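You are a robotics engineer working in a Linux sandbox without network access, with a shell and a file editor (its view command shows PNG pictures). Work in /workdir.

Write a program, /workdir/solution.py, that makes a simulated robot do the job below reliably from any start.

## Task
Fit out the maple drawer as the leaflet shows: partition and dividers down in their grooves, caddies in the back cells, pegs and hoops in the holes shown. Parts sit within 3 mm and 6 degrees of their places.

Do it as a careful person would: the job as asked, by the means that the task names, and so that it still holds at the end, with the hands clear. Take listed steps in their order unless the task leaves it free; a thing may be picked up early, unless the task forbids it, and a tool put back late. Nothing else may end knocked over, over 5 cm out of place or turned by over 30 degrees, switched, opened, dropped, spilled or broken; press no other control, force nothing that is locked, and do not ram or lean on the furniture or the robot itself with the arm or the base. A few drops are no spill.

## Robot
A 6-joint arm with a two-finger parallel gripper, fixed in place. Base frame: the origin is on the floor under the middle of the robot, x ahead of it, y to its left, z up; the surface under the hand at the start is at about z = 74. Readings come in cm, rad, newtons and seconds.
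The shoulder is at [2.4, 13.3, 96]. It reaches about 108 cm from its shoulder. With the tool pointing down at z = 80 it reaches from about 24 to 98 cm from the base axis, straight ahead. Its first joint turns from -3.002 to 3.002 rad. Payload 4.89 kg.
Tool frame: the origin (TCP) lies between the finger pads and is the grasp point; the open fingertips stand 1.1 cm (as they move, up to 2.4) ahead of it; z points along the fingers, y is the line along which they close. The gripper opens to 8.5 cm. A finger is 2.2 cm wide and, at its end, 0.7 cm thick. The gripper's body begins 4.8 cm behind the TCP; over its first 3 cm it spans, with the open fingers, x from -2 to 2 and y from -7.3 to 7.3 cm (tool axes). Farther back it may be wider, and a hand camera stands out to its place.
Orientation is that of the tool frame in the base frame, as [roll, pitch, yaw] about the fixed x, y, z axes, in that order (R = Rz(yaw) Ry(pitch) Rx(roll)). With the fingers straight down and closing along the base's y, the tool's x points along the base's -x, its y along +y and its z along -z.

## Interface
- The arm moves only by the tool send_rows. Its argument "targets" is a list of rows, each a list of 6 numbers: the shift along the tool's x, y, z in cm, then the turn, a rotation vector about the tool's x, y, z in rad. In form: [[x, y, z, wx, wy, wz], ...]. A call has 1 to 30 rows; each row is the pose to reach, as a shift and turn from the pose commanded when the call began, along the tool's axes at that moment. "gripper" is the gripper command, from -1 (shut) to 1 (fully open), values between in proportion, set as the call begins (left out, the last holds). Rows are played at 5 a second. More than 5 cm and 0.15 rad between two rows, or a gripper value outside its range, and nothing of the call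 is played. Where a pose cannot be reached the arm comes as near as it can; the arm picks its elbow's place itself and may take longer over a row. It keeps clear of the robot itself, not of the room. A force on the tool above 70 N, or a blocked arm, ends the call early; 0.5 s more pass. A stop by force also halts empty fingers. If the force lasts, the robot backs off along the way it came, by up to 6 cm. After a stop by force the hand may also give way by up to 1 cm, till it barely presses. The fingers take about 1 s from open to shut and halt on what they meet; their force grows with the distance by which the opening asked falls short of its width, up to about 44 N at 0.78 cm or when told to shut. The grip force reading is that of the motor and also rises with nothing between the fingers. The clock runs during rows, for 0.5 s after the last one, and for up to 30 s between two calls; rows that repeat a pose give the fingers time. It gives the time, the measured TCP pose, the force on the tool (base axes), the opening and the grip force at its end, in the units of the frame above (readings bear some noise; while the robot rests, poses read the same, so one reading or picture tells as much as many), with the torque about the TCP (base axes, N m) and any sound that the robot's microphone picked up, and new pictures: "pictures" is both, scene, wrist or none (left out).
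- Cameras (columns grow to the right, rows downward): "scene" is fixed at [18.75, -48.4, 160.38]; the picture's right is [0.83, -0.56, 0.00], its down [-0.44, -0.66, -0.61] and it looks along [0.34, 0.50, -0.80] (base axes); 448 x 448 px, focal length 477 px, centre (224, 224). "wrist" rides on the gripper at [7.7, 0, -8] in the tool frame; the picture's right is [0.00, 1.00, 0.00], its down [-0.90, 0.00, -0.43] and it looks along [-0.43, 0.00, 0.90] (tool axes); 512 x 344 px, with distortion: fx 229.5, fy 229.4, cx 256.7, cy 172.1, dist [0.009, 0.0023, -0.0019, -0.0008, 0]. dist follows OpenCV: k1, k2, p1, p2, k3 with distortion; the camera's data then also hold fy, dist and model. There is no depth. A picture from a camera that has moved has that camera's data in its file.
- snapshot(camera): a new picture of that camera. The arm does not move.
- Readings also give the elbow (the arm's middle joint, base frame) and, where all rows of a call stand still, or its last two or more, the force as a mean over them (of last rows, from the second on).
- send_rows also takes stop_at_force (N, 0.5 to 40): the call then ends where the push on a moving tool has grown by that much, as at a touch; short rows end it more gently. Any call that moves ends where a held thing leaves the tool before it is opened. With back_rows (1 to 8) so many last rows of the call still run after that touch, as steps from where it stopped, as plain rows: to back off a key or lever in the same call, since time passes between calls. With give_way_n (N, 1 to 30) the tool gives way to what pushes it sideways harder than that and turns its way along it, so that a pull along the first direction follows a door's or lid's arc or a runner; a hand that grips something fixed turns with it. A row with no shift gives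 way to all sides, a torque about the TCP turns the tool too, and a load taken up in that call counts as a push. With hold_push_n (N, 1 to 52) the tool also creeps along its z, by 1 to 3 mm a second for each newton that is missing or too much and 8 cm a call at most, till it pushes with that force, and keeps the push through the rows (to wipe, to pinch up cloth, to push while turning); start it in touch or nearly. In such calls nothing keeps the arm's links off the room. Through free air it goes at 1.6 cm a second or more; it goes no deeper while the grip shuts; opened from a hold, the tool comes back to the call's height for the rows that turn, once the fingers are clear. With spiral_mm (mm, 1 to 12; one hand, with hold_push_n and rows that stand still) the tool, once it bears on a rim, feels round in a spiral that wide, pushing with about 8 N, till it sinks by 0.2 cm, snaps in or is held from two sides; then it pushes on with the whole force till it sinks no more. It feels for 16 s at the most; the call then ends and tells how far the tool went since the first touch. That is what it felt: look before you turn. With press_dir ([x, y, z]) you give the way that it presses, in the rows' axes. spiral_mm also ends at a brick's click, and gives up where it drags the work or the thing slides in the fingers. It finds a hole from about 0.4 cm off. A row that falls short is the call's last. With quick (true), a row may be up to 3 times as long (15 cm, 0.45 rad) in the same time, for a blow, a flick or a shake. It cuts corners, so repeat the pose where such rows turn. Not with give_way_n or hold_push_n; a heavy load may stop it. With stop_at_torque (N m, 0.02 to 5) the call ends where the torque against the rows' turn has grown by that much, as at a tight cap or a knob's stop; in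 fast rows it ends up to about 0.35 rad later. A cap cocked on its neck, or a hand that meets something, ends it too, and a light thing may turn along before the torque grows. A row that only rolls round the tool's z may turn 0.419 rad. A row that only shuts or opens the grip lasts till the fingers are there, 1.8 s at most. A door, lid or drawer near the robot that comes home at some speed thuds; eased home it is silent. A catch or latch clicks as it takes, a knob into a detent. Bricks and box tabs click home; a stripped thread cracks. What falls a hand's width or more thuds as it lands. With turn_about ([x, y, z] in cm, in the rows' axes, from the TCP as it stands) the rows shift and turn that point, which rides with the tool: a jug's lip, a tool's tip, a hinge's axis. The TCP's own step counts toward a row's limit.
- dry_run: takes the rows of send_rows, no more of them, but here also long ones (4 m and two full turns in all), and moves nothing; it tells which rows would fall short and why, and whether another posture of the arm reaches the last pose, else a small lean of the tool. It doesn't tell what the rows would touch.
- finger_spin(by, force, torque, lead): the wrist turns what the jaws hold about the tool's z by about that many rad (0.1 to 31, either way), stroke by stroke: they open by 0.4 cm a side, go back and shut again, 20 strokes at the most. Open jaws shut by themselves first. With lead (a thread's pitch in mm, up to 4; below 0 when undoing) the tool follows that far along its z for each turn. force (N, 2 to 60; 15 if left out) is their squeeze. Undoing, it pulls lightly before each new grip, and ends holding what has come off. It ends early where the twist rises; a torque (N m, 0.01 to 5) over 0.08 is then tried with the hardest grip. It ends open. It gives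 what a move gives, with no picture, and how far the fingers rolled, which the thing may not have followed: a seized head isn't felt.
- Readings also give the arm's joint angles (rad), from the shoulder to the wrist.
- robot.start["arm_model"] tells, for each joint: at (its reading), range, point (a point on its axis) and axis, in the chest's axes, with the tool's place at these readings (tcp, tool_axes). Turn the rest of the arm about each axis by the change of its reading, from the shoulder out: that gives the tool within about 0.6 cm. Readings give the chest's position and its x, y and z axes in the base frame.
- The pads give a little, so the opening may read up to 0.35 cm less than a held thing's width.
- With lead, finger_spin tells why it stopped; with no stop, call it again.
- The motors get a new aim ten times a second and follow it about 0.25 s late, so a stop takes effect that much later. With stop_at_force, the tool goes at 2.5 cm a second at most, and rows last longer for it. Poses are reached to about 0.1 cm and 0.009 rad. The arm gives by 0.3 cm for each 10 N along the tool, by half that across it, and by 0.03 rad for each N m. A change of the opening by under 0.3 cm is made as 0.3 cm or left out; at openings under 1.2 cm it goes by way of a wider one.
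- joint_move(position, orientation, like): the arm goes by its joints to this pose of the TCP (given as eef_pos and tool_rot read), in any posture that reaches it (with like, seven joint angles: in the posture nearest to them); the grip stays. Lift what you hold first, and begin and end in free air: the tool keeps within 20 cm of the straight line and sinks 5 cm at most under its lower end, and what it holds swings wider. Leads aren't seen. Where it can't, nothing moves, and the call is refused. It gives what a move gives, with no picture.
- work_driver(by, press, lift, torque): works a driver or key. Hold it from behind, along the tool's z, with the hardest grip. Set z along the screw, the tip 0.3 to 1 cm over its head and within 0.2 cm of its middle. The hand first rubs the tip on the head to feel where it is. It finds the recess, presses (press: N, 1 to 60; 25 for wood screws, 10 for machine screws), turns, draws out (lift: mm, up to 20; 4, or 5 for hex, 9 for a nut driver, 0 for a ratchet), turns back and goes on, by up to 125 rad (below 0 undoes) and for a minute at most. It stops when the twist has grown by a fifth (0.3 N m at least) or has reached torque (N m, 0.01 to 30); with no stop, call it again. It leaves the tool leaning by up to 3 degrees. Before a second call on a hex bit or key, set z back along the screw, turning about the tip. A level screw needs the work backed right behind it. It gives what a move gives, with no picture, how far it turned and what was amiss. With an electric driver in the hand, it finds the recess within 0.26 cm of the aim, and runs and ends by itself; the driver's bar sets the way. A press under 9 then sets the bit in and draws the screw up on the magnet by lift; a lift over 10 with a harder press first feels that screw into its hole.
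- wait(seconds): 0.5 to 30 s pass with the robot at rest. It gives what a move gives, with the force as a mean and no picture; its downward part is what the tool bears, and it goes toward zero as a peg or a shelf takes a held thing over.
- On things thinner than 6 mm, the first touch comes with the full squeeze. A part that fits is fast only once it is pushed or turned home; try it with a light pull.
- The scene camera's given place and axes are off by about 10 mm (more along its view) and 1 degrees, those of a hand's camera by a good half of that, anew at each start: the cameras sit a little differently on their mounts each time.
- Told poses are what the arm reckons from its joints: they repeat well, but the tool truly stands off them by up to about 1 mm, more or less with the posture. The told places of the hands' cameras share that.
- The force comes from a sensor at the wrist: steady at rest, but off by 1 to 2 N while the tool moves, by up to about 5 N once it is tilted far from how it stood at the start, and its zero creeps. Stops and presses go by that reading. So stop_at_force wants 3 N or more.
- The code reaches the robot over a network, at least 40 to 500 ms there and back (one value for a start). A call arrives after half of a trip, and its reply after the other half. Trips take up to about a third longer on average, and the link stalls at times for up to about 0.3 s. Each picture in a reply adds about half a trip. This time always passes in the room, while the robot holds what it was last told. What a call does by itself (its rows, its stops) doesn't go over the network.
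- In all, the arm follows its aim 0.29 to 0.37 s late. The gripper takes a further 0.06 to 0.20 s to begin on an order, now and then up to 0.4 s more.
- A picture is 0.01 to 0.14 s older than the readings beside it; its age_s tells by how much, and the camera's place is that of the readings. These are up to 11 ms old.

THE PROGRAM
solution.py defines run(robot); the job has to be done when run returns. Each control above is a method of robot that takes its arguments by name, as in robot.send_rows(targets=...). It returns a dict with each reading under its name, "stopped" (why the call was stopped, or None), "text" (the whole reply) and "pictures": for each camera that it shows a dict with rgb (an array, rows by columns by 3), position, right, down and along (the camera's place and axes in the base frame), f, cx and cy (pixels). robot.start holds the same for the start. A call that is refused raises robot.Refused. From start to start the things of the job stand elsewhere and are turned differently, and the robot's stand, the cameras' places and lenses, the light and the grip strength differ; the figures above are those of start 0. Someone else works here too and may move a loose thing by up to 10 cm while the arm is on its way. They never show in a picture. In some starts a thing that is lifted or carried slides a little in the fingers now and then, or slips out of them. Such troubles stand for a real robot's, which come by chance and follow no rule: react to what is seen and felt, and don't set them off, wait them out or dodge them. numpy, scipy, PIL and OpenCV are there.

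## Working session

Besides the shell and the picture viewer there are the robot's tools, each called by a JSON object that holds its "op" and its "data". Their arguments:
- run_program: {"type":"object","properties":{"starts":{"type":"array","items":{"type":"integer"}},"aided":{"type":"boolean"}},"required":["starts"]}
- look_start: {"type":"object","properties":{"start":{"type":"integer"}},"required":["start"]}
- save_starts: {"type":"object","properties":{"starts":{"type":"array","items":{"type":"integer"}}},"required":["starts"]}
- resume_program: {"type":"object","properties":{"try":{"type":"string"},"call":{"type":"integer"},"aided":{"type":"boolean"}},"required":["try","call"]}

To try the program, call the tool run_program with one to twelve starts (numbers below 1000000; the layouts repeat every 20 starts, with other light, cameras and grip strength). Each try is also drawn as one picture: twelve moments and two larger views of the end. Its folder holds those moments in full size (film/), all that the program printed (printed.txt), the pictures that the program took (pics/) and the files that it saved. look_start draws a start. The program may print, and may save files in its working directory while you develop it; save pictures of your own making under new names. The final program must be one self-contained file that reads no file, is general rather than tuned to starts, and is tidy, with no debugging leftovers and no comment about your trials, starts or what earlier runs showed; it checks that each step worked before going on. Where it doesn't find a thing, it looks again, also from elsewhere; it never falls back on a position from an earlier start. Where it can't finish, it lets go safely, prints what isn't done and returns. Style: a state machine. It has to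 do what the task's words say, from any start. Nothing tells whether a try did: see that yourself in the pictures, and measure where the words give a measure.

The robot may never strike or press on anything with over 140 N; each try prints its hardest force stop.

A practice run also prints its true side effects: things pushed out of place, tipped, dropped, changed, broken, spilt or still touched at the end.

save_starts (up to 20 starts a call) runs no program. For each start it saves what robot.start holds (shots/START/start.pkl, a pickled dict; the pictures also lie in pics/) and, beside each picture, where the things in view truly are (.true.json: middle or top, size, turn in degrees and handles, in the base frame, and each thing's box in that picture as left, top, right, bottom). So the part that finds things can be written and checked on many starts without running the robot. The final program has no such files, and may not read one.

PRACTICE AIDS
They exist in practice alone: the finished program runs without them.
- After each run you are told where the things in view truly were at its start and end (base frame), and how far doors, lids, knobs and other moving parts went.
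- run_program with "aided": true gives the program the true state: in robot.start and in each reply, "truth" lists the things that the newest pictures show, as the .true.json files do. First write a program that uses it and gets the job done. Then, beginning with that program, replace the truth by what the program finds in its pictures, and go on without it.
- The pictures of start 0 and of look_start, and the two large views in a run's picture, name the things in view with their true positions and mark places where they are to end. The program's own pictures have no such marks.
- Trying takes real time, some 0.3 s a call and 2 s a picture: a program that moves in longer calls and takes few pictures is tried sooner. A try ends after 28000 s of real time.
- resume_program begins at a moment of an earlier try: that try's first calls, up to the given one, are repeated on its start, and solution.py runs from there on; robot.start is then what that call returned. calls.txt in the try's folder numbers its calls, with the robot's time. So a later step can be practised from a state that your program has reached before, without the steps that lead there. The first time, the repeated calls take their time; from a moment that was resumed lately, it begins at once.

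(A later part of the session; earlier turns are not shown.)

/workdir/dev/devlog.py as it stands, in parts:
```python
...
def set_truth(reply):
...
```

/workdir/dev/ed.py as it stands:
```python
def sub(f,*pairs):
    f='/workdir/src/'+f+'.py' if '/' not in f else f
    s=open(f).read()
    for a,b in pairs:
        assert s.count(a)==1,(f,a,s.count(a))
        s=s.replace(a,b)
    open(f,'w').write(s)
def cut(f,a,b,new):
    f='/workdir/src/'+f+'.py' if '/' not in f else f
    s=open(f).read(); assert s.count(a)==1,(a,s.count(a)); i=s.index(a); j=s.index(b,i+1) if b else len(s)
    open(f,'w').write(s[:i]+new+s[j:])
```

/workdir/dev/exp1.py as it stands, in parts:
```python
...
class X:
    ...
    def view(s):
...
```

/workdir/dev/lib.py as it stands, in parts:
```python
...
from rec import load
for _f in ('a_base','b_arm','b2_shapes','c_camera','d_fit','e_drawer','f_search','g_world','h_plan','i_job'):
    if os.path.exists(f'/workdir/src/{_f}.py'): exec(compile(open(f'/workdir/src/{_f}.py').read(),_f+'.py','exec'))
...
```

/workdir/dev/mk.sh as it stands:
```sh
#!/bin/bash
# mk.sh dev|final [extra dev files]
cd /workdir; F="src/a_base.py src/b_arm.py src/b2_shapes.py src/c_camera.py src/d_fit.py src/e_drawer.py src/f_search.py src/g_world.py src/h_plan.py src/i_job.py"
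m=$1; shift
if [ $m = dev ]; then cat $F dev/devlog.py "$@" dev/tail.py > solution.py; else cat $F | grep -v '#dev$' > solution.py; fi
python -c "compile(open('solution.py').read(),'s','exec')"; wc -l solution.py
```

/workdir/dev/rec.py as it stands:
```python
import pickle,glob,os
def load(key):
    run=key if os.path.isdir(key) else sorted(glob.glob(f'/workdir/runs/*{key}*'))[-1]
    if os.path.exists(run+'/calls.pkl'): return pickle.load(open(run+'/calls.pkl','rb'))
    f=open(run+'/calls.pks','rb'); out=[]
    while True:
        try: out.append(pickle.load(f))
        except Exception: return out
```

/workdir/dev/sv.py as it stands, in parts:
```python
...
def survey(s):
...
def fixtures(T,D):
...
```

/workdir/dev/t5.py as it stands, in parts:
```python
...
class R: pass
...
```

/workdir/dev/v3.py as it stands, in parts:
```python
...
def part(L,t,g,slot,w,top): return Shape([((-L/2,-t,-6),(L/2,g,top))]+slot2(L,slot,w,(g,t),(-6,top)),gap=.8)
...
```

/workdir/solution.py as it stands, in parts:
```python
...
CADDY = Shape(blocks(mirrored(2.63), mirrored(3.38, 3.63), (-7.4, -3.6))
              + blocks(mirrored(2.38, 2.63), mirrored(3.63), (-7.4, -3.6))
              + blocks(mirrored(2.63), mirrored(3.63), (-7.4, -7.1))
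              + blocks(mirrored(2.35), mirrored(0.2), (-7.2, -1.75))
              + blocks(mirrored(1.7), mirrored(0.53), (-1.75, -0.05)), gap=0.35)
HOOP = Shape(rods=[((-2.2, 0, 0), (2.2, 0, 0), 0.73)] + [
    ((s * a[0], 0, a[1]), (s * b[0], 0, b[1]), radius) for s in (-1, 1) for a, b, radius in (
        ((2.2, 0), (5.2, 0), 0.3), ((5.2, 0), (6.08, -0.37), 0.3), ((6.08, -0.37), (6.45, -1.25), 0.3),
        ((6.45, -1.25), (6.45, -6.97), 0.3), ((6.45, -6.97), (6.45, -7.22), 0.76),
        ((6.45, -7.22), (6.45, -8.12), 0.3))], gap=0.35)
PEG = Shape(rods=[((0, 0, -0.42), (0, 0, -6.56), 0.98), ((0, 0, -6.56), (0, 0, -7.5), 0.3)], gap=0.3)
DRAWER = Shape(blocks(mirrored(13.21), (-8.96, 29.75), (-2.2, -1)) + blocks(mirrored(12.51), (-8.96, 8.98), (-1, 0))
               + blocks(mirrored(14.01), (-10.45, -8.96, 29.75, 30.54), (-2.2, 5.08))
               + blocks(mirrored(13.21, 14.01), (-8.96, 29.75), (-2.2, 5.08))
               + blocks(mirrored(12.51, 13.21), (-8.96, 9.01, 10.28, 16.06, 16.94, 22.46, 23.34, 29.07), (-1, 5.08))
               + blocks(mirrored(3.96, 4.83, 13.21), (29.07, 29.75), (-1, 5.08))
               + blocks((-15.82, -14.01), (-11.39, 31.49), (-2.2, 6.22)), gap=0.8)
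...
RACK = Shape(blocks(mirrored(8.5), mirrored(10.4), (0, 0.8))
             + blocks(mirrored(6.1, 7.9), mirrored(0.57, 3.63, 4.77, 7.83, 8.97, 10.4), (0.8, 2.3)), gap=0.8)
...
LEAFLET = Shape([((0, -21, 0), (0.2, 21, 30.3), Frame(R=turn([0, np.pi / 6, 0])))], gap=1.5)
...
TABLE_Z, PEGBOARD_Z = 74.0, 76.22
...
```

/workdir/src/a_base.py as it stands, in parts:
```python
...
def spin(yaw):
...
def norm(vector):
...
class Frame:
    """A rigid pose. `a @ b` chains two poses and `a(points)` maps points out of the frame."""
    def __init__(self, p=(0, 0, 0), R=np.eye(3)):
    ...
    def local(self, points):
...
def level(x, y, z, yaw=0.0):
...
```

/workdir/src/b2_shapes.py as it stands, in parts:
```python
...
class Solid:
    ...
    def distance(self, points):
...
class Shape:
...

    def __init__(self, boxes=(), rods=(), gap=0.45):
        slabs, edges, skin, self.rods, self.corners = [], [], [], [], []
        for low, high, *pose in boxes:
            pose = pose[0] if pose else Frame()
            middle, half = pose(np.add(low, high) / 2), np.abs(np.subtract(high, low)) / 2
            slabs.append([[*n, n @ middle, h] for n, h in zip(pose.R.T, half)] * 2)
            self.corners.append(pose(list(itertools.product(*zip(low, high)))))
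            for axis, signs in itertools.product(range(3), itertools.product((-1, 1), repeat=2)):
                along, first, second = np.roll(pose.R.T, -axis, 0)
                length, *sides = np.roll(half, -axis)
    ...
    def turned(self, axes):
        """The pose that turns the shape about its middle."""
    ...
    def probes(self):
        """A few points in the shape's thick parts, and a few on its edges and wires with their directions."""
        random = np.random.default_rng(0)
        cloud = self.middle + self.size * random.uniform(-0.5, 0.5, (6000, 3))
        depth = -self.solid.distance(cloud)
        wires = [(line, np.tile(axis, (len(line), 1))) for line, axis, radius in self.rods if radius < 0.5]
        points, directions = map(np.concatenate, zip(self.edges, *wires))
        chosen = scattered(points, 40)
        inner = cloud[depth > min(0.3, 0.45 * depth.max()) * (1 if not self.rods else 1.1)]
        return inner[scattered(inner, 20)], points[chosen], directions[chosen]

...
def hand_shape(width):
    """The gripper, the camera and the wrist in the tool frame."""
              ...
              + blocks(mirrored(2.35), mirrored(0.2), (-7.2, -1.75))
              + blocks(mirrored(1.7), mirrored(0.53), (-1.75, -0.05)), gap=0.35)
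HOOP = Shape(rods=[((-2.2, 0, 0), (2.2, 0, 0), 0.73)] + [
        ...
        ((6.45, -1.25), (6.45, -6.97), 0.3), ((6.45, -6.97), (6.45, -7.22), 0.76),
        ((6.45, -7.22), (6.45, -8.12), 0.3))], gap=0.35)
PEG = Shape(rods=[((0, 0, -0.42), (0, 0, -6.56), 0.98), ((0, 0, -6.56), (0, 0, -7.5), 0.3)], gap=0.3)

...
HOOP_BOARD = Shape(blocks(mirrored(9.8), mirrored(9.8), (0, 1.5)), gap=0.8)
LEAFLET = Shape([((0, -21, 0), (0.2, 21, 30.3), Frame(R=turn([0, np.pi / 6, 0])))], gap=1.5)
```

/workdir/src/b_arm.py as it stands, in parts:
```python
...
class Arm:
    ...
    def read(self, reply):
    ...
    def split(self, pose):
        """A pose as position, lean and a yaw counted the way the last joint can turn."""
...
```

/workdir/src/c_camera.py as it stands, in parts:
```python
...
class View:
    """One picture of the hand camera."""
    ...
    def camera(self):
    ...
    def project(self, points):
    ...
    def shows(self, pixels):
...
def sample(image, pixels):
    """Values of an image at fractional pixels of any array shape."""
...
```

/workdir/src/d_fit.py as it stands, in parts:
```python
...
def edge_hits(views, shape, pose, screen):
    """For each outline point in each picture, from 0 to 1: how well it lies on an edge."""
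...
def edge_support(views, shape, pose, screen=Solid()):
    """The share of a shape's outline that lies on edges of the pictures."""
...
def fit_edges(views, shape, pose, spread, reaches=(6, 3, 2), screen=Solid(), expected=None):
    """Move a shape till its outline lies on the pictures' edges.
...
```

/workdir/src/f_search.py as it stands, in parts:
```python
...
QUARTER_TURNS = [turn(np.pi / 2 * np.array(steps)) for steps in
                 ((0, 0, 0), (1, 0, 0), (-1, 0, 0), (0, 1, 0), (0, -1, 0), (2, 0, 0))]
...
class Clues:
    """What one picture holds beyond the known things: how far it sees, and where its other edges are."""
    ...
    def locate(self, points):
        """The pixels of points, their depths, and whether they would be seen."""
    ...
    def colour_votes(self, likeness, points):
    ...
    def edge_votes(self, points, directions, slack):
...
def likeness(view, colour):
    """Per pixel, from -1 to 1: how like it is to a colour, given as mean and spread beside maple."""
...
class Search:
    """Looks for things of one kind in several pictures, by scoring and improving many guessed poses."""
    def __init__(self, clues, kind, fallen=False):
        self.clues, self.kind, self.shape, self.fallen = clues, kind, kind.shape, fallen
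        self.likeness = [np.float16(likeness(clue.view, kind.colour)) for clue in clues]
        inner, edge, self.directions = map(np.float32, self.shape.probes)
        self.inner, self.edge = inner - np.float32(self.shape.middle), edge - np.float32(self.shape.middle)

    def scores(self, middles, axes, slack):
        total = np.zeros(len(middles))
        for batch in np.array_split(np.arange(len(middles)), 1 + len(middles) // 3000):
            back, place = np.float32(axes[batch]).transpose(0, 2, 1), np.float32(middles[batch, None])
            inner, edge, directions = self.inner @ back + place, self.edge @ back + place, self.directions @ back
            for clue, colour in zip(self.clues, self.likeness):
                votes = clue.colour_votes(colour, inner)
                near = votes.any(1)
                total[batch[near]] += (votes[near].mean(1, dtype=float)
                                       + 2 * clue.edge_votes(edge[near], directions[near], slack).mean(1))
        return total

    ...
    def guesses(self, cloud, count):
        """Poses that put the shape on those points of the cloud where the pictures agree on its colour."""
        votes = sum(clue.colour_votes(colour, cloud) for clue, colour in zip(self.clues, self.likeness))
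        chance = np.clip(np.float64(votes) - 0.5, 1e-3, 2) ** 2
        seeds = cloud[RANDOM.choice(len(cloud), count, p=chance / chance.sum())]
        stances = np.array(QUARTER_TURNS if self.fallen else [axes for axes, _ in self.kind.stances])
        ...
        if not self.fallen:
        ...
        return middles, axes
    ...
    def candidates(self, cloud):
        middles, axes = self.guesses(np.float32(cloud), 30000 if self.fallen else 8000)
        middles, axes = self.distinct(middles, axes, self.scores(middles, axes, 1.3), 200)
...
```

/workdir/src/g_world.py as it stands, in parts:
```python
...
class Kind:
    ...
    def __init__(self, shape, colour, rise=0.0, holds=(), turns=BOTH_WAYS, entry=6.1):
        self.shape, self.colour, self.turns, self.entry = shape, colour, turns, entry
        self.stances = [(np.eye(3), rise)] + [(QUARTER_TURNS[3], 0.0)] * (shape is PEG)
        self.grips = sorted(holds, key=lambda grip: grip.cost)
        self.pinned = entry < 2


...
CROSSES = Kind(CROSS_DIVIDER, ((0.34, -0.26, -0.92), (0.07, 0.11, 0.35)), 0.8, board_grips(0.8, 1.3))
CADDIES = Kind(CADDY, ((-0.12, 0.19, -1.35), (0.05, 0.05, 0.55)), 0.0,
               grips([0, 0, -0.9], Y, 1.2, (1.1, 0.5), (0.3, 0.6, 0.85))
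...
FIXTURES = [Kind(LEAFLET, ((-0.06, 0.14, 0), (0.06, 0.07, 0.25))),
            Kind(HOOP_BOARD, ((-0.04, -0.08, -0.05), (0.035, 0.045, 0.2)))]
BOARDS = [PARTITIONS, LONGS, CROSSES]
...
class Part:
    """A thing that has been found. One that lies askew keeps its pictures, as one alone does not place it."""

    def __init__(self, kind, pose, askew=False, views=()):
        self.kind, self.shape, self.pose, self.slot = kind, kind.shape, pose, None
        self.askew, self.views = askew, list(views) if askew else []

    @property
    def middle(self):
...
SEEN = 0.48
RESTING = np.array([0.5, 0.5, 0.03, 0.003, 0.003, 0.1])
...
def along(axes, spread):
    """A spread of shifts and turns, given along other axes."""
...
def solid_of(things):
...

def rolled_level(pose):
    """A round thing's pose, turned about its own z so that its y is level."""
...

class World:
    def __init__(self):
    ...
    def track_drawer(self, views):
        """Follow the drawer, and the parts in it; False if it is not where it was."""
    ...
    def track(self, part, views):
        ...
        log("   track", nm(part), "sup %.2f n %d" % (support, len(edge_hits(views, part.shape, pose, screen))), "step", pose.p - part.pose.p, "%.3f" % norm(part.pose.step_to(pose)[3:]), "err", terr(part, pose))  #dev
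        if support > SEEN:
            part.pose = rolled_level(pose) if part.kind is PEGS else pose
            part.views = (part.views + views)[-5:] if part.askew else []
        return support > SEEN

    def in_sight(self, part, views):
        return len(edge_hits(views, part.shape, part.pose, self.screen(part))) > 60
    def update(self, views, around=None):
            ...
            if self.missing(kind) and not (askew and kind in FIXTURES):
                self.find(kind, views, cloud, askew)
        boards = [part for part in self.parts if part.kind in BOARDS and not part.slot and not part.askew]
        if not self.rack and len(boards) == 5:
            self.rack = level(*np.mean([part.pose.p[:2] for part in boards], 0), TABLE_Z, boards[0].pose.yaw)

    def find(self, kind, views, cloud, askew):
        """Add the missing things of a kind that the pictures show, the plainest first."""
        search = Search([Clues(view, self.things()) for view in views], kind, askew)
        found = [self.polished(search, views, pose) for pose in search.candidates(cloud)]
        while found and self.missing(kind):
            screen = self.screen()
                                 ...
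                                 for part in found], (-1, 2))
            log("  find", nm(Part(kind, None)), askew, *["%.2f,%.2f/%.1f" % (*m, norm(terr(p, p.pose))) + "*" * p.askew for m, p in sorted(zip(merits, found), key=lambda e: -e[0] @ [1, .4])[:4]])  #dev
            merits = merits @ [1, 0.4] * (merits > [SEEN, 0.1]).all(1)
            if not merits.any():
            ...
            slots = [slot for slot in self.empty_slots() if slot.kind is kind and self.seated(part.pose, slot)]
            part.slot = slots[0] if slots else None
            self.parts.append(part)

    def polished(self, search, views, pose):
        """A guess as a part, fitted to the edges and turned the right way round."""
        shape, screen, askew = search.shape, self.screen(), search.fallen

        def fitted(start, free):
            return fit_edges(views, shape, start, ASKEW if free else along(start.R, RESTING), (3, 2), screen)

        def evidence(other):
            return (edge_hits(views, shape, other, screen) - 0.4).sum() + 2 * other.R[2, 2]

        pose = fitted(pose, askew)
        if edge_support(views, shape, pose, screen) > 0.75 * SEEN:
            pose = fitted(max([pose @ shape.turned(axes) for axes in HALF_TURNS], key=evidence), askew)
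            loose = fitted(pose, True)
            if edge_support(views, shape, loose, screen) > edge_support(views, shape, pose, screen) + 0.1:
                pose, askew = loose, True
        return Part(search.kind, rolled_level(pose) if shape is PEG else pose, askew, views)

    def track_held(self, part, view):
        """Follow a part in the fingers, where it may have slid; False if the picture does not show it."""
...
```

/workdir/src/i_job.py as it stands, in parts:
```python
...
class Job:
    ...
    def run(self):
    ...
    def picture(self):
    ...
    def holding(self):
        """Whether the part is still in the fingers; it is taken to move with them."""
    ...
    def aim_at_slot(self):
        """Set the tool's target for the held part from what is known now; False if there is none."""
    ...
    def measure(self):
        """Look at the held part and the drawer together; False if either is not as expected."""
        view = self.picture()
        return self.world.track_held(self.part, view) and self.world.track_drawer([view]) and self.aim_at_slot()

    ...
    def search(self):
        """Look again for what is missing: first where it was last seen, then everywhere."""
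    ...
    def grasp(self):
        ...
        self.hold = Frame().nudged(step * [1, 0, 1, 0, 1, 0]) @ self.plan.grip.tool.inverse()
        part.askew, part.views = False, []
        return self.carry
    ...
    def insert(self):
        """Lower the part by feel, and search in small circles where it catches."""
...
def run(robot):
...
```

View /workdir/dev/t.png

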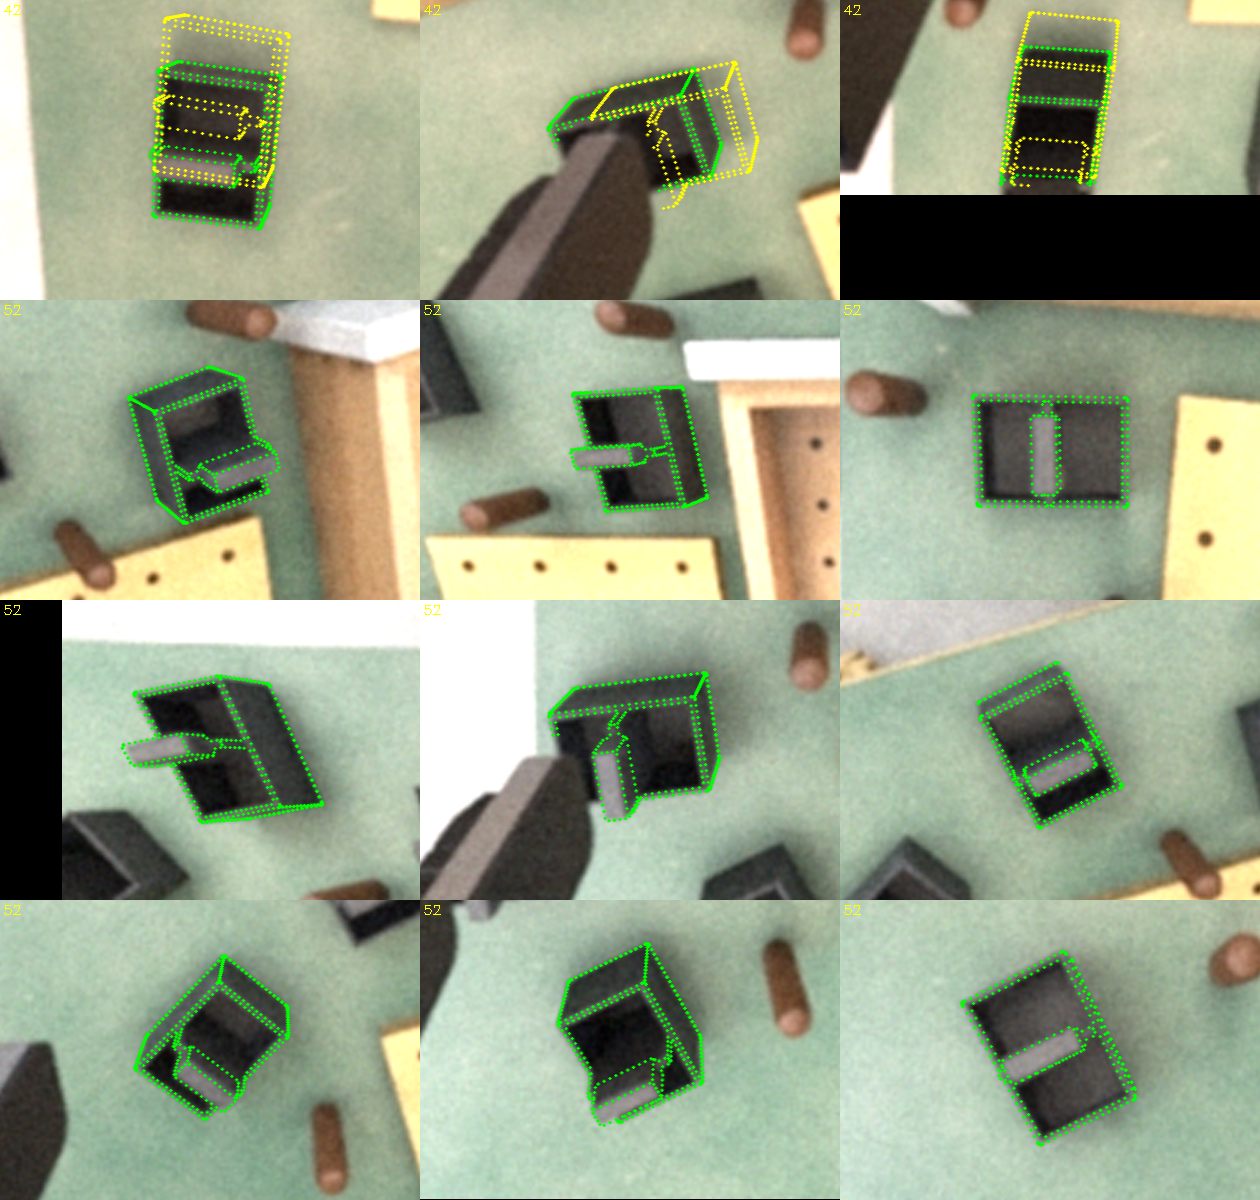

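```bash
cd /workdir; cat > dev/t7.py <<'E'
from sv import *
C,L,V,D,T=survey(42); F=fixtures(T,D); V=V[:9]; kind=CADDIES
i=[i for i,f in enumerate(F) if 'caddy' in f[0]][2]; n,sh,p=F[i]
things=[(b,c) for j,(a,b,c) in enumerate(F) if j!=i and a!='rack' and 'peg' not in a and 'hoop' not in a]; sc=solid_of(things)
p=fit_edges(V,sh,p,RESTING,(3,2),sc); S=Search([Clues(v,things) for v in V],kind)
cloud=RANDOM.uniform((20,-60,74.3),(110,70,84),(100000,3)); c=S.candidates(cloud)
for q in (p,c[0]):
    print(q.p,q.yaw)
    for cl,lk in zip(S.clues,S.likeness):
        a=cl.colour_votes(lk,np.float32(q(sh.probes[0]))); b=cl.edge_votes(np.float32(q(sh.probes[1])),np.float32(sh.probes[2]@q.R.T),.3)
        print('  ',a.mean(),(a!=0).sum(),b.mean().round(2),(b!=0).sum(), cl.locate(np.float32(q.p[None]))[0], cl.view.project(q.p))
E
python dev/t7.py
```

```text
[ 51.09 -40.85  81.4 ] -0.055549836948507215
   0.0 0 0.0 0 [[-55.71 -13.26  39.52]] [-77.75  91.72]
   0.0 0 0.22 21 [[-14.81   9.81  34.39]] [157.62 237.56]
   0.0 0 0.36 30 [[-9.01 27.47 35.41]] [197.92 350.57]
   0.8833 20 0.34 40 [[-9.5  -1.65 30.11]] [184.19 159.45]
   0.0 0 0.0 0 [[-19.52 -24.8   16.9 ]] [ -26.69 -188.52]
   0.0 0 0.0 0 [[-44.31 -33.71  19.43]] [-310.68 -260.61]
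   0.0 0 0.0 0 [[  6.16 -79.08  -4.83]] [  56551.9  -721771.79]
   0.0 0 0.0 0 [[-78.68 -37.75  47.01]] [-152.68  -25.41]
   0.0 0 0.0 0 [[  5.26 -39.6    2.12]] [  905.53 -4722.13]
[ 51.16 -38.49  81.4 ] -0.05707444668033863
   0.0 0 0.02 3 [[-53.35 -13.2   39.55]] [-62.32  92.41]
   0.676 20 0.04 32 [[-12.53   9.18  34.44]] [173.03 233.23]
   0.947 20 0.26 40 [[-8.75 25.17 34.96]] [198.97 337.64]
   0.999 20 0.1 40 [[-9.22 -3.89 29.4 ]] [184.59 141.65]
   0.0 0 0.0 0 [[-17.23 -25.4   16.86]] [   6.87 -196.5 ]
   0.0 0 0.0 0 [[-41.95 -33.61  19.27]] [-285.06 -262.96]
   0.0 0 0.0 0 [[  6.42 -76.99  -3.77]] [  57686.16 -687828.25]
   0.0 0 0.0 0 [[-76.5  -36.96  46.55]] [-144.11  -22.58]
   0.0 0 0.0 0 [[  5.55 -37.5    3.16]] [  706.43 -2870.32]
```

```bash
cd /workdir; python - <<'E'
import sys; sys.path.insert(0,'dev')
from ed import *
sub('b2_shapes',("def __init__(self, boxes=(), rods=(), gap=0.45):\n","def __init__(self, boxes=(), rods=(), gap=0.45, core=0.2):\n        self.core = core\n"),
("        depth = -self.solid.distance(cloud)\n",""),
("cloud[depth > min(0.3, 0.45 * depth.max()) * (1 if not self.rods else 1.1)]","cloud[self.solid.distance(cloud) < -self.core]"),
("(-1.75, -0.05)), gap=0.35)","(-1.75, -0.05)), gap=0.35, core=0.06)"),
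("((6.45, -7.22), (6.45, -8.12), 0.3))], gap=0.35)","((6.45, -7.22), (6.45, -8.12), 0.3))], gap=0.35, core=0.35)"),
("0.3)], gap=0.3)","0.3)], gap=0.3, core=0.35)"),
("np.pi / 6, 0])))], gap=1.5)","np.pi / 6, 0])))], gap=1.5, core=0.04)"),
("A few points in the shape's thick parts,","A few points deeper in the shape than its core,"))
sub('f_search',("        self.likeness = [np.float16(likeness(clue.view, kind.colour)) for clue in clues]\n",
"        self.likeness = [np.float16(likeness(clue.view, kind.colour)) for clue in clues]\n        self.news = [np.where((clue.depth < 100) & (like > 0), 0.5 * like, like) for clue, like in zip(clues, self.likeness)]\n"),
("for clue, colour in zip(self.clues, self.likeness):\n                votes","for clue, colour in zip(self.clues, self.news):\n                votes"),
("votes = sum(clue.colour_votes(colour, cloud) for clue, colour in zip(self.clues, self.likeness))","votes = sum(clue.colour_votes(colour, cloud) for clue, colour in zip(self.clues, self.news))"),
("30000 if self.fallen else 8000","30000 if self.fallen else 14000"))
cut('g_world','    def polished','    def track_held','''    def polished(self, search, views, pose):
        """A guess as a part, fitted to the edges and turned the right way round."""
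        kind, shape, screen = search.kind, search.shape, self.screen()

        def fitted(start, spread):
            return fit_edges(views, shape, start, spread, (3, 2), screen)

        def evidence(other):
            return (edge_hits(views, shape, other, screen) - 0.4).sum() + 2 * other.R[2, 2]

        pose = fitted(pose, ASKEW if search.fallen else along(pose.R, RESTING))
        if edge_support(views, shape, pose, screen) < 0.75 * SEEN:
            return None
        loose = fitted(max([pose @ shape.turned(axes) for axes in HALF_TURNS], key=evidence), ASKEW)
        resting = fitted(kind.rested(loose), along(loose.R, RESTING))
        askew = edge_support(views, shape, loose, screen) > edge_support(views, shape, resting, screen) + 0.1
        return Part(kind, kind.squared(loose if askew else resting), askew, views)

''')
sub('g_world',("        found = [self.polished(search, views, pose) for pose in search.candidates(cloud)]\n","        found = list(filter(None, (self.polished(search, views, pose) for pose in search.candidates(cloud))))\n"),
("part.pose = rolled_level(pose) if part.kind is PEGS else pose","part.pose = part.kind.squared(pose)"),
("""        self.pinned = entry < 2
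""",'''
    def squared(self, pose):
        """A round thing that leans is taken to be turned about its own z so that its y is level."""
        if self.shape is not PEG or abs(pose.R[2, 2]) > 0.99:
            return pose
        return pose @ level(0, 0, 0, np.arctan2(-pose.R[2, 1], -pose.R[2, 0]))

    def rested(self, pose):
        """The nearest pose in which the thing rests."""
        pose = self.squared(pose)
        axes, rise = max(self.stances, key=lambda stance: stance[0][2] @ pose.R[2])
        x, y, _ = pose(self.shape.middle)
        lowest = ((self.shape.skin - self.shape.middle) @ axes[2]).min()
        return level(x, y, TABLE_Z + rise - lowest, Frame(R=pose.R @ axes.T).yaw) @ Frame(-axes @ self.shape.middle, axes)
'''))
cut('g_world','def rolled_level','class World','')
E
python - <<'E'
import sys; sys.path.insert(0,'/workdir/dev')
from lib import *
print(QUARTER_TURNS[3], [len(s.skin) for s in (DRAWER,LEAFLET,RACK,CADDY,HOOP,PEG,hand_shape(3.0))])
p=Frame([50,0,75],spin(.4)@QUARTER_TURNS[3]@spin(1.0)); q=PEGS.rested(p); print(p.R[:,2],q.R[:,2],q(PEG.middle),p(PEG.middle))
E
cat > dev/fs.py <<'E'
import re,collections
import numpy as np
T=collections.defaultdict(list);F=collections.defaultdict(list)
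for l in open('/workdir/dev/o.txt'):
    if l.startswith('====='): s=l.split()[1]
    if l.startswith('  find'):
        w=l.split(); k=w[1]; c=[tuple(map(float,re.split('[,/]',x.strip('*'))))+('*' in x,) for x in w[3:]]
        if k in('leaflet','board'): T[k].append(c[0][:2]) if c else print(s,l); continue
        if not c or c[0][2]>.6 or c[0][3] or w[2]=='True': print(s,l,end='')
        T[k]+=[x[:2] for x in c[:1] if x[2]<.6]; F[k]+=[x[:2] for x in c if x[2]>.6]
for k in T: print(k,'true min',np.min(T[k],0),np.min(np.array(T[k])@[1,.4]),'false top',sorted(set(F[k]),key=lambda x:-x[0]-.4*x[1])[:4])
E
(python dev/t5.py 41 42 43 44 45 46 47 48 49 50 > dev/o1.txt 2>&1 &  python dev/t5.py 40 51 52 53 54 55 56 57 58 59 > dev/o2.txt 2>&1; wait); cat dev/o1.txt dev/o2.txt > dev/o.txt; grep -E "^t |NONE|Trace|Error" dev/o.txt | cut -c1-6,20-|tr '\n' ' '; python dev/fs.py; grep -E "^(peg|hoop|caddy)" dev/o.txt | grep -v "lean 0.00 0.00" | cut -c1-130
```

```text
[[ 0.  0.  1.]
 [ 0.  1.  0.]
 [-1.  0.  0.]] [5266, 1700, 916, 376, 236, 88, 764]
[0.92 0.39 0.  ] [0.92 0.39 0.  ] [46.35 -1.54 74.93] [46.35 -1.54 75.  ]
Tracebent call last): TypeErltiply sequence by non-int of type 'numpy.bool' Tracebent call last): TypeErltiply sequence by non-int of type 'numpy.bool' 
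```

```bash
cd /workdir; sed -i 's/"\*" \* p.askew/"*" * int(p.askew)/' src/g_world.py
(python dev/t5.py 41 42 43 44 45 46 47 48 49 50 > dev/o1.txt 2>&1 &  python dev/t5.py 40 51 52 53 54 55 56 57 58 59 > dev/o2.txt 2>&1; wait); cat dev/o1.txt dev/o2.txt > dev/o.txt; grep -E "^t |NONE|Trace|Error" dev/o.txt | cut -c1-6,20-|tr '\n' ' '; python dev/fs.py; grep -E "^(peg|hoop|caddy)" dev/o.txt | grep -v "lean 0.00 0.00" | cut -c1-130
```

```text
t 30.83 [0, 0, 0, 0, 0, 0, 0, 0] t 26.1 [0, 0, 0, 0, 0, 0, 0, 0] t 25.9 [0, 0, 0, 0, 0, 0, 0, 0] t 27.7 [0, 0, 0, 0, 0, 0, 0, 0] t 26.22 [0, 0, 0, 0, 0, 0, 0, 0] t 26.15 [0, 0, 0, 0, 0, 0, 0, 0] t 26.6 [0, 0, 0, 0, 0, 0, 0, 0] t 27.0 [0, 0, 0, 0, 0, 0, 0, 0] t 26.64 [0, 0, 0, 0, 0, 0, 0, 0] t 27.2 [0, 0, 0, 0, 0, 0, 0, 0] t 33.54 [0, 0, 0, 0, 0, 0, 0, 0] t 29.7 [0, 0, 0, 0, 0, 0, 0, 0] t 33.6 [0, 0, 0, 0, 0, 1, 0, 0] caddy 105.93,  66.02,  77.69])] caddy 105.93,  66.02,  77.69])] t 28.14 [0, 0, 0, 0, 0, 0, 0, 0] t 26.3 [0, 0, 0, 0, 0, 0, 0, 0] t 27.87 [0, 0, 0, 0, 0, 0, 0, 0] t 26.28 [0, 0, 0, 0, 0, 0, 0, 0] t 29.97 [0, 0, 0, 0, 0, 0, 0, 0] t 27.4 [0, 0, 0, 0, 0, 0, 0, 0] t 24.96 [0, 0, 0, 0, 0, 0, 0, 0] peg NO.5 , 51.48, 74.93])] 52   find caddy False 0.51,0.52/90.9 0.67,0.08/0.1 0.65,0.09/0.1 0.46,0.42/91.5
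52   find caddy True 0.67,0.08/0.1 0.67,0.08/0.1 0.67,0.08/0.1 0.66,0.10/0.1
54   find long False 0.77,0.64/0.4* 0.68,0.63/1.3* 0.63,0.53/3.1* 0.58,0.25/4.4*
55   find long False 0.84,0.71/0.1* 0.74,0.76/0.0 0.65,0.53/2.0* 0.63,0.54/2.1*
59   find peg False 0.78,0.84/53.3 0.81,0.66/0.2 0.54,0.97/49.2* 0.53,0.75/51.0
leaflet true min [0.5  0.49] 0.768 false top []
board true min [0.71 0.66] 0.986 false top []
partition true min [0.69 0.55] 0.968 false top [(0.62, 0.68), (0.59, 0.66), (0.61, 0.52), (0.56, 0.64)]
long true min [0.66 0.42] 0.888 false top [(0.68, 0.63), (0.64, 0.59), (0.65, 0.53), (0.64, 0.53)]
cross true min [0.62 0.31] 0.744 false top [(0.65, 0.51), (0.64, 0.52), (0.62, 0.53), (0.6, 0.56)]
caddy true min [0.57 0.08] 0.7 false top [(0.51, 0.52), (0.45, 0.66), (0.46, 0.42), (0.38, 0.59)]
hoop true min [0.58 0.24] 0.766 false top [(0.36, 0.18), (0.37, 0.15), (0.38, 0.12)]
peg true min [0.66 0.52] 0.8800000000000001 false top [(0.78, 0.84), (0.77, 0.7), (0.64, 0.82), (0.54, 0.97)]
caddy 1 1 cost 1.44 [-0.38  0.    0.33] open 3.2 lean 0.30 0.30 roll -1.85 -1.37 [ 83.06 -46.83  81.73] t 0.0
peg 2 2 cost 1.76 [0.38 0.   0.2 ] open 3.9699999999999998 lean 0.25 0.25 roll -0.31 -0.23 [ 98.99 -26.41  81.7 ] t 0.8
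peg 4 4 cost 1.29 [-0.38  0.    0.2 ] open 3.9699999999999998 lean 0.25 0.25 roll -0.25 -2.01 [ 96.82 -13.33  81.69] t 0.6
peg 2 2 cost 1.77 [-0.38  0.    0.2 ] open 3.9699999999999998 lean 0.25 0.25 roll -0.34 -0.08 [ 91.92 -41.66  81.7 ] t 0.7
peg 1 1 cost 8.84 [-1.96  0.   -1.  ] open 3.9699999999999998 lean 0.47 1.10 roll 0.69 -2.92 [ 73.96 -41.22  76.87] t 2.0
peg 4 4 cost 1.25 [-0.38  0.    0.2 ] open 3.9699999999999998 lean 0.25 0.25 roll -0.23 -1.74 [33.01  2.03 81.69] t 2.7
peg 1 1 cost 8.69 [-1.79  0.   -0.72] open 3.9699999999999998 lean 0.62 0.95 roll -2.61 0.28 [ 57.74 -36.43  76.72] t 2.7
caddy NONE [array([105.93,  66.02,  77.69])]
caddy NONE [array([105.93,  66.02,  77.69])]
peg 1 1 cost 8.54 [-1.79  0.   -0.72] open 3.9699999999999998 lean 0.62 0.95 roll -2.03 0.37 [ 65.12 -30.36  76.7 ] t 2.8
peg NONE [array([45.5 , 51.48, 74.93])]
```

```bash
cd /workdir; cat > dev/t7.py <<'E'
from sv import *
out=[]
for s in range(40,60):
    C,L,V,D,T=survey(s); F=fixtures(T,D); V=V[:9]
    if s in (54,55): print([(t['name'],t['centre'],t['tilt'],t['yaw']) for t in T if 'divider' in t['name']])
    c=[]
    for i,(n,sh,p) in enumerate(F):
        if 'caddy' not in n: continue
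        for v in V:
            px=v.project(p(sh.probes[0])); ok=v.shows(px)&(v.camera.local(p.p)[2]>5); c+=list(sample(v.colours,px)[ok]-L.maple)
    print(s,np.median(c,0),np.std(c,0),L.maple); out+=c
print(np.mean(out,0),np.std(out,0))
out=np.array(out)
for lo,hi in ((-4,-2.5),(-2.5,-2),(-2,-1.5),(-1.5,-1),(-1,0)): m=(out[:,2]>lo)&(out[:,2]<hi); print(lo,m.mean(),out[m].mean(0),out[m].std(0))
E
python dev/t7.py; grep -A8 "===== 54" dev/o.txt | cut -c1-150
```

```text
40 [-0.14  0.17 -1.01] [0.05 0.06 0.45] [ 0.19 -0.28  5.16]
41 [-0.13  0.17 -1.04] [0.05 0.05 0.42] [ 0.16 -0.26  5.14]
42 [-0.16  0.17 -1.05] [0.05 0.05 0.42] [ 0.24 -0.28  5.12]
43 [-0.15  0.18 -1.05] [0.06 0.07 0.42] [ 0.19 -0.3   5.08]
44 [-0.13  0.18 -1.03] [0.05 0.06 0.38] [ 0.17 -0.3   5.25]
45 [-0.13  0.18 -0.89] [0.05 0.05 0.41] [ 0.18 -0.25  5.28]
46 [-0.11  0.14 -1.04] [0.04 0.04 0.43] [ 0.14 -0.24  5.26]
47 [-0.1   0.15 -1.06] [0.06 0.05 0.43] [ 0.21 -0.25  5.24]
48 [-0.14  0.19 -0.94] [0.05 0.06 0.43] [ 0.15 -0.21  5.19]
49 [-0.11  0.15 -1.03] [0.06 0.06 0.46] [ 0.16 -0.29  5.19]
50 [-0.08  0.12 -1.05] [0.05 0.05 0.45] [ 0.26 -0.33  5.24]
51 [-0.15  0.19 -1.04] [0.05 0.06 0.42] [ 0.16 -0.2   5.23]
52 [-0.2   0.22 -0.97] [0.08 0.08 0.4 ] [ 0.19 -0.26  5.06]
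53 [-0.16  0.19 -1.06] [0.06 0.05 0.39] [ 0.18 -0.3   5.12]
[('long divider', [67.5, 45.3, 77.6], 0, 0.0), ('cross divider', [67.5, 53.7, 77.6], 0, 0.0), ('long divider', [67.5, 49.5, 77.6], 0, 0.0), ('cross divider', [67.5, 57.9, 77.6], 0, 0.0)]
54 [-0.17  0.19 -1.04] [0.05 0.05 0.44] [ 0.18 -0.27  4.98]
[('long divider', [62.5, 50.3, 77.6], 0, 0.0), ('cross divider', [62.5, 58.7, 77.6], 0, 0.0), ('long divider', [62.5, 54.5, 77.6], 0, 0.0), ('cross divider', [62.5, 62.9, 77.6], 0, 0.0)]
55 [-0.17  0.2  -1.05] [0.06 0.05 0.39] [ 0.2  -0.26  4.95]
56 [-0.13  0.18 -1.08] [0.04 0.05 0.43] [ 0.2  -0.29  5.24]
57 [-0.16  0.18 -1.13] [0.04 0.05 0.39] [ 0.21 -0.28  5.09]
58 [-0.11  0.16 -0.95] [0.05 0.04 0.43] [ 0.17 -0.26  5.28]
59 [-0.12  0.16 -1.14] [0.06 0.06 0.46] [ 0.16 -0.24  5.19]
[-0.14  0.16 -1.09] [0.06 0.06 0.43]
-4 0.0012419274714356682 [-0.1   0.23 -2.61] [0.03 0.09 0.06]
-2.5 0.03527074018877298 [-0.1   0.2  -2.14] [0.05 0.05 0.11]
-2 0.12742175856929955 [-0.11  0.17 -1.71] [0.05 0.07 0.14]
-1.5 0.36562344759066073 [-0.15  0.15 -1.21] [0.06 0.06 0.14]
-1 0.4615002483854943 [-0.15  0.17 -0.76] [0.06 0.05 0.17]
===== 54
   drawer edges [ 0.01 -0.01  0.54] sup 0.87 [24, 18, 21, 0, 2, 8, 0, 24, 24]
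   holes-edges [-0.01  0.   -0.55]
  find leaflet False 0.85,0.64/0.0 0.48,0.60/0.0 0.48,0.43/0.0 0.40,0.26/0.0
  find board False 0.79,0.71/0.0 0.79,0.69/0.0 0.54,0.53/0.0 0.54,0.52/0.0
  find partition False 0.75,0.75/0.1 0.51,0.57/2.8 0.49,0.58/3.1 0.45,0.46/5.3
  find long False 0.73,0.74/0.1 0.78,0.64/0.4* 0.68,0.63/1.3* 0.64,0.53/3.1*
  find long False 0.77,0.64/0.4* 0.68,0.63/1.3* 0.63,0.53/3.1* 0.58,0.25/4.4*
  find cross False 0.82,0.41/0.1 0.63,0.66/0.1 0.60,0.24/2.5 0.57,0.14/5.4
```

```bash
cd /workdir; python - <<'E'
import sys; sys.path.insert(0,'dev')
from ed import *
sub('g_world',("((-0.12, 0.19, -1.35), (0.05, 0.05, 0.55))","((-0.14, 0.17, -1.15), (0.06, 0.06, 0.5))"),
("[(QUARTER_TURNS[3], 0.0)]","[(QUARTER_TURNS[3], 0.06)]"),
("""        boards = [part for part in self.parts if part.kind in BOARDS and not part.slot and not part.askew]
        if not self.rack and len(boards) == 5:
            self.rack = level(*np.mean([part.pose.p[:2] for part in boards], 0), TABLE_Z, boards[0].pose.yaw)
""","""            boards = [part for part in self.parts if part.kind in BOARDS and not part.slot]
            if not self.rack and len(boards) == 5:
                self.rack = level(*np.mean([part.middle[:2] for part in boards], 0), TABLE_Z, boards[0].pose.yaw)
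"""),
("""                self.find(kind, views, cloud, askew)
""","""                self.find(kind, views, cloud[(norm(cloud[:, :2]) < 112) | (kind in FIXTURES)], askew)
"""),
("""            part.slot = slots[0] if slots else None
""","""            if slots:
                part.slot, part.askew, part.views = slots[0], False, []
"""),
("""        resting = fitted(kind.rested(loose), along(loose.R, RESTING))
        askew = edge_support(views, shape, loose, screen) > edge_support(views, shape, resting, screen) + 0.1
        return Part(kind, kind.squared(loose if askew else resting), askew, views)
""","""        return self.brought_to_rest(Part(kind, kind.squared(loose), views))

    def brought_to_rest(self, part):
        \"\"\"Take a part that seems askew to rest as usual, if its pictures bear that out nearly as well.\"\"\"
        screen, pose = self.screen(part), part.kind.rested(part.pose)
        pose = fit_edges(part.views, part.shape, pose, along(pose.R, RESTING), (3, 2), screen)
        loose, resting = (edge_support(part.views, part.shape, other, screen) for other in (part.pose, pose))
        if resting > loose - 0.1:
            part.pose, part.views = pose, []
        return part
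"""),
("""        if support > SEEN:
            part.pose = part.kind.squared(pose)
            part.views = (part.views + views)[-5:] if part.askew else []
""","""        if support > SEEN:
            part.pose = part.kind.squared(pose)
            if part.askew:
                part.views = (part.views + views)[-5:]
                self.brought_to_rest(part)
"""),
("part.slot, part.askew, part.views = slots[0], False, []","part.slot, part.views = slots[0], []"),
("""    def __init__(self, kind, pose, askew=False, views=()):
        self.kind, self.shape, self.pose, self.slot = kind, kind.shape, pose, None
        self.askew, self.views = askew, list(views) if askew else []
""","""    def __init__(self, kind, pose, views=()):
        self.kind, self.shape, self.pose, self.views, self.slot = kind, kind.shape, pose, list(views), None

    @property
    def askew(self):
        return bool(self.views)
"""),("[SEEN, 0.1]","[SEEN, 0.05]"))
sub('i_job',("part.askew, part.views = False, []","part.views = []"))
E
python dev/t5.py 59 52 | grep -E "find (peg|caddy)|^t |NONE"; dev/mk.sh dev
```

```text
  find caddy False 0.73,0.74/0.0 0.72,0.69/0.1 0.66,0.67/0.1
  find caddy False 0.72,0.69/0.1 0.66,0.67/0.1
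  find caddy False 0.66,0.67/0.1
  find peg False 0.89,0.90/0.2 0.85,0.87/0.2 0.88,0.73/0.2 0.82,0.66/0.2
  find peg False 0.85,0.87/0.2 0.88,0.73/0.2 0.82,0.66/0.2 0.32,0.33/12.3
  find peg False 0.88,0.73/0.2 0.82,0.66/0.2 0.32,0.33/12.3
  find peg False 0.82,0.66/0.2 0.32,0.33/12.3
t 20.236690998077393 [0, 0, 0, 0, 0, 0, 0, 0]
  find caddy False 0.63,0.61/0.2 0.67,0.47/0.1 0.65,0.48/0.1
  find caddy False 0.67,0.47/0.1 0.65,0.48/0.1
  find caddy False 0.65,0.48/0.1
  find peg False 0.83,0.85/0.2 0.86,0.75/0.2 0.86,0.54/0.2 0.79,0.69/0.2
  find peg False 0.86,0.75/0.2 0.86,0.54/0.2 0.79,0.69/0.2
  find peg False 0.86,0.54/0.2 0.79,0.69/0.2
  find peg False 0.79,0.69/0.2
t 22.61420750617981 [0, 0, 0, 0, 0, 0, 0, 0]
1581 solution.py
```

{"op": "run_program", "data": {"starts": [61], "aided": true}}

```text
start 61: the program ran to its end; ended at 3 s after 2 calls; force stops 0; side effects: none; picture: runs/011_start61/film.png
truly, at the start (base frame, cm): maple drawer box middle [51.6, 15.0, 78.3], turned -90.0 degrees; grooved partition middle [52.5, 41.1, 77.8], turned 0.0 degrees; long divider middle [52.5, 45.3, 77.6], turned 0.0 degrees; cross divider middle [52.5, 53.7, 77.6], turned 0.0 degrees; long divider middle [52.5, 49.5, 77.6], turned 0.0 degrees; cross divider middle [52.5, 57.9, 77.6], turned 0.0 degrees; plate peg middle [73.1, -14.5, 77.7], turned -115.0 degrees; plate peg middle [74.1, 2.4, 77.7], turned 128.0 degrees; plate peg middle [74.2, -5.2, 77.7], turned 55.0 degrees; plate peg middle [72.8, -10.2, 77.7], turned -120.0 degrees; lid hoop middle [56.0, -19.0, 79.1], turned -90.0 degrees; lid hoop middle [61.0, -19.0, 79.1], turned -90.0 degrees; lid hoop middle [66.0, -19.0, 79.1], turned -90.0 degrees; lift-out caddy middle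 [56.3, -36.3, 77.7], turned -122.0 degrees; lift-out caddy middle [40.9, -16.7, 77.7], turned -99.0 degrees; lift-out caddy middle [37.7, -28.9, 77.7], turned 9.0 degrees
truly, at the end (base frame, cm): maple drawer box middle [51.6, 15.0, 78.3], turned -90.0 degrees; grooved partition middle [52.5, 41.1, 77.8], turned 0.0 degrees; long divider middle [52.5, 45.3, 77.6], turned 0.0 degrees; cross divider middle [52.5, 53.7, 77.6], turned 0.0 degrees; long divider middle [52.5, 49.5, 77.6], turned 0.0 degrees; cross divider middle [52.5, 57.9, 77.6], turned 0.0 degrees; plate peg middle [73.1, -14.5, 77.7], turned -115.0 degrees; plate peg middle [74.1, 2.4, 77.7], turned 128.0 degrees; plate peg middle [74.2, -5.2, 77.7], turned 55.0 degrees; plate peg middle [72.8, -10.2, 77.7], turned -120.0 degrees; lid hoop middle [56.0, -19.0, 79.1], turned -90.0 degrees; lid hoop middle [61.0, -19.0, 79.1], turned -90.0 degrees; lid hoop middle [66.0, -19.0, 79.1], turned -90.0 degrees; lift-out caddy middle [56.3, -36.3, 77.7], turned -122.0 degrees; lift-out caddy middle [40.9, -16.7, 77.7], turned -99.0 degrees; lift-out caddy middle [37.7, -28.9, 77.7], turned 9.0 degrees
.py", line 1255, in run
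    state = state()
  File "solution.py", line 1341, in survey
    views = self.look_over_table(attempt)
  File "solution.py", line 1293, in look_over_table
    return [self.look_from(eye + shift, (*target, PEGBOARD_Z), yaw) for eye, target, yaw in SURVEY]
            ~~~~~~~~~~~~~~^^^^^^^^^^^^^^^^^^^^^^^^^^^^^^^^^^^^^^^^^
  File "solution.py", line 1289, in look_from
    return self.picture()
           ~~~~~~~~~~~~^^
  File "solution.py", line 1270, in picture
    self.arm.read(self.robot.snapshot(camera="wrist"))
    ~~~~~~~~~~~~~^^^^^^^^^^^^^^^^^^^^^^^^^^^^^^^^^^^^^
  File "solution.py", line 135, in read
    self.pose = tool_pose(reply)
                ~~~~~~~~~^^^^^^^
  File "solution.py", line 121, in tool_pose
    return Frame(reply["eef_pos"], Rotation.from_euler("xyz", reply["tool_rot"]).as_matrix())
                 ~~~~~^^^^^^^^^^^
KeyError: 'eef_pos'
```

```bash
cd /workdir; python - <<'E'
import sys; sys.path.insert(0,'dev')
from rec import load
C=load('011_start61'); r=C[-1][2]; print({k:(v if k not in('pictures','truth') else '..') for k,v in r.items()}); print({k:v for k,v in r['pictures']['wrist'].items() if k!='rgb'}); print(C[-2][2]['eef_pos'],C[-2][2]['tool_rot'],C[-2][2]['clock'])
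print({k:v for k,v in C[0][2]['pictures']['wrist'].items() if k!='rgb'})
E
```

```text
{'stopped': None, 'text': 'taken', 'taken': '', 'truth': '..', 'pictures': '..'}
{'position': array([ 48.01,  14.96, 123.94]), 'right': array([-4.e-04,  1.e+00, -1.e-04]), 'down': array([9.272e-01, 5.000e-04, 3.746e-01]), 'along': array([ 3.746e-01,  1.000e-04, -9.272e-01]), 'f': 229.5, 'cx': 256.7, 'cy': 172.1, 'fy': 229.4, 'dist': array([ 0.009 ,  0.0023, -0.0019, -0.0008,  0.    ]), 'model': 'radial', 'age_s': 0.043}
[55.22, 14.94, 115.61] [-3.141, -0.059, 3.142] 2.6
{'position': array([ 47.34,  10.76, 110.09]), 'right': array([-1.2e-03,  1.0e+00, -2.0e-04]), 'down': array([0.904 , 0.0012, 0.4275]), 'along': array([ 4.275e-01,  2.000e-04, -9.040e-01]), 'f': 229.5, 'cx': 256.7, 'cy': 172.1, 'fy': 229.4, 'dist': array([ 0.009 ,  0.0023, -0.0019, -0.0008,  0.    ]), 'model': 'radial', 'age_s': 0.036}
```

```bash
cd /workdir; python - <<'E'
import sys; sys.path.insert(0,'dev')
from ed import *
sub('i_job',("""        self.arm.read(self.robot.snapshot(camera="wrist"))
        set_truth(self.arm.reply)  #dev
        self.holding()
        return View(self.arm.reply, self.world.lens)
""","""        reply = {**self.arm.reply, **self.robot.snapshot(camera="wrist")}
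        set_truth(reply)  #dev
        return View(reply, self.world.lens)
"""),("""        view = self.picture()
        return self.world.track_held(""","""        view = self.picture()
        return self.holding() and self.world.track_held("""),
("        return self.holding() and self.world.track_held(self.part, view) and self.world.track_drawer([view]) and self.aim_at_slot()","        return (self.holding() and self.world.track_held(self.part, view) and self.world.track_drawer([view])\n                and self.aim_at_slot())"))
E
dev/mk.sh dev; cat > dev/fake.py <<'E'
# replays a recorded try's replies into the current program (for checking it offline)
import sys,os; sys.path[:0]=['/workdir/dev']
from lib import *
C=load(sys.argv[1])
class R:
    class Refused(Exception): pass
    def __init__(s): s.start=C[0][2]; s.n=0
    def __getattr__(s,name):
        def call(**kw):
            s.n+=1
            if s.n>=len(C) or C[s.n][0]!=name: print('DIVERGED at',s.n,name); sys.exit()
            return C[s.n][2]
        return call
run(R())
E
```

```text
1581 solution.py
```

{"op": "run_program", "data": {"starts": [61], "aided": true}}

```text
start 61: the program ran to its end; ended at 649 s after 328 calls; force stops 0; side effects: none; picture: runs/012_start61/film.png
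truly, at the start (base frame, cm): maple drawer box middle [51.6, 15.0, 78.3], turned -90.0 degrees; grooved partition middle [52.5, 41.1, 77.8], turned 0.0 degrees; long divider middle [52.5, 45.3, 77.6], turned 0.0 degrees; cross divider middle [52.5, 53.7, 77.6], turned 0.0 degrees; long divider middle [52.5, 49.5, 77.6], turned 0.0 degrees; cross divider middle [52.5, 57.9, 77.6], turned 0.0 degrees; plate peg middle [73.1, -14.5, 77.7], turned -115.0 degrees; plate peg middle [74.1, 2.4, 77.7], turned 128.0 degrees; plate peg middle [74.2, -5.2, 77.7], turned 55.0 degrees; plate peg middle [72.8, -10.2, 77.7], turned -120.0 degrees; lid hoop middle [56.0, -19.0, 79.1], turned -90.0 degrees; lid hoop middle [61.0, -19.0, 79.1], turned -90.0 degrees; lid hoop middle [66.0, -19.0, 79.1], turned -90.0 degrees; lift-out caddy middle [56.3, -36.3, 77.7], turned -122.0 degrees; lift-out caddy middle [40.9, -16.7, 77.7], turned -99.0 degrees; lift-out caddy middle [37.7, -28.9, 77.7], turned 9.0 degrees
truly, at the end (base frame, cm): maple drawer box middle [51.6, 15.0, 78.3], turned -90.0 degrees; grooved partition middle [53.6, 14.6, 78.2], turned 0.0 degrees; long divider middle [53.6, 21.5, 78.0], turned 0.0 degrees; cross divider middle [58.0, 24.8, 78.0], turned -90.0 degrees; long divider middle [53.6, 27.9, 78.0], turned 0.0 degrees; cross divider middle [49.2, 24.8, 78.0], turned -90.0 degrees; plate peg middle [74.1, 2.4, 77.7], turned 128.0 degrees; plate peg middle [74.2, -5.2, 77.7], turned 55.0 degrees; lid hoop middle [56.0, -19.0, 79.1], turned -90.0 degrees; lid hoop middle [61.0, -19.0, 79.1], turned -90.0 degrees; lid hoop middle [66.0, -19.0, 79.1], turned -90.0 degrees; lift-out caddy middle [35.5, -38.3, 77.7], turned 8.0 degrees
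Stopped: could not get at the caddy. Not in place: 1 x caddy, 3 x hoop, 4 x peg
```

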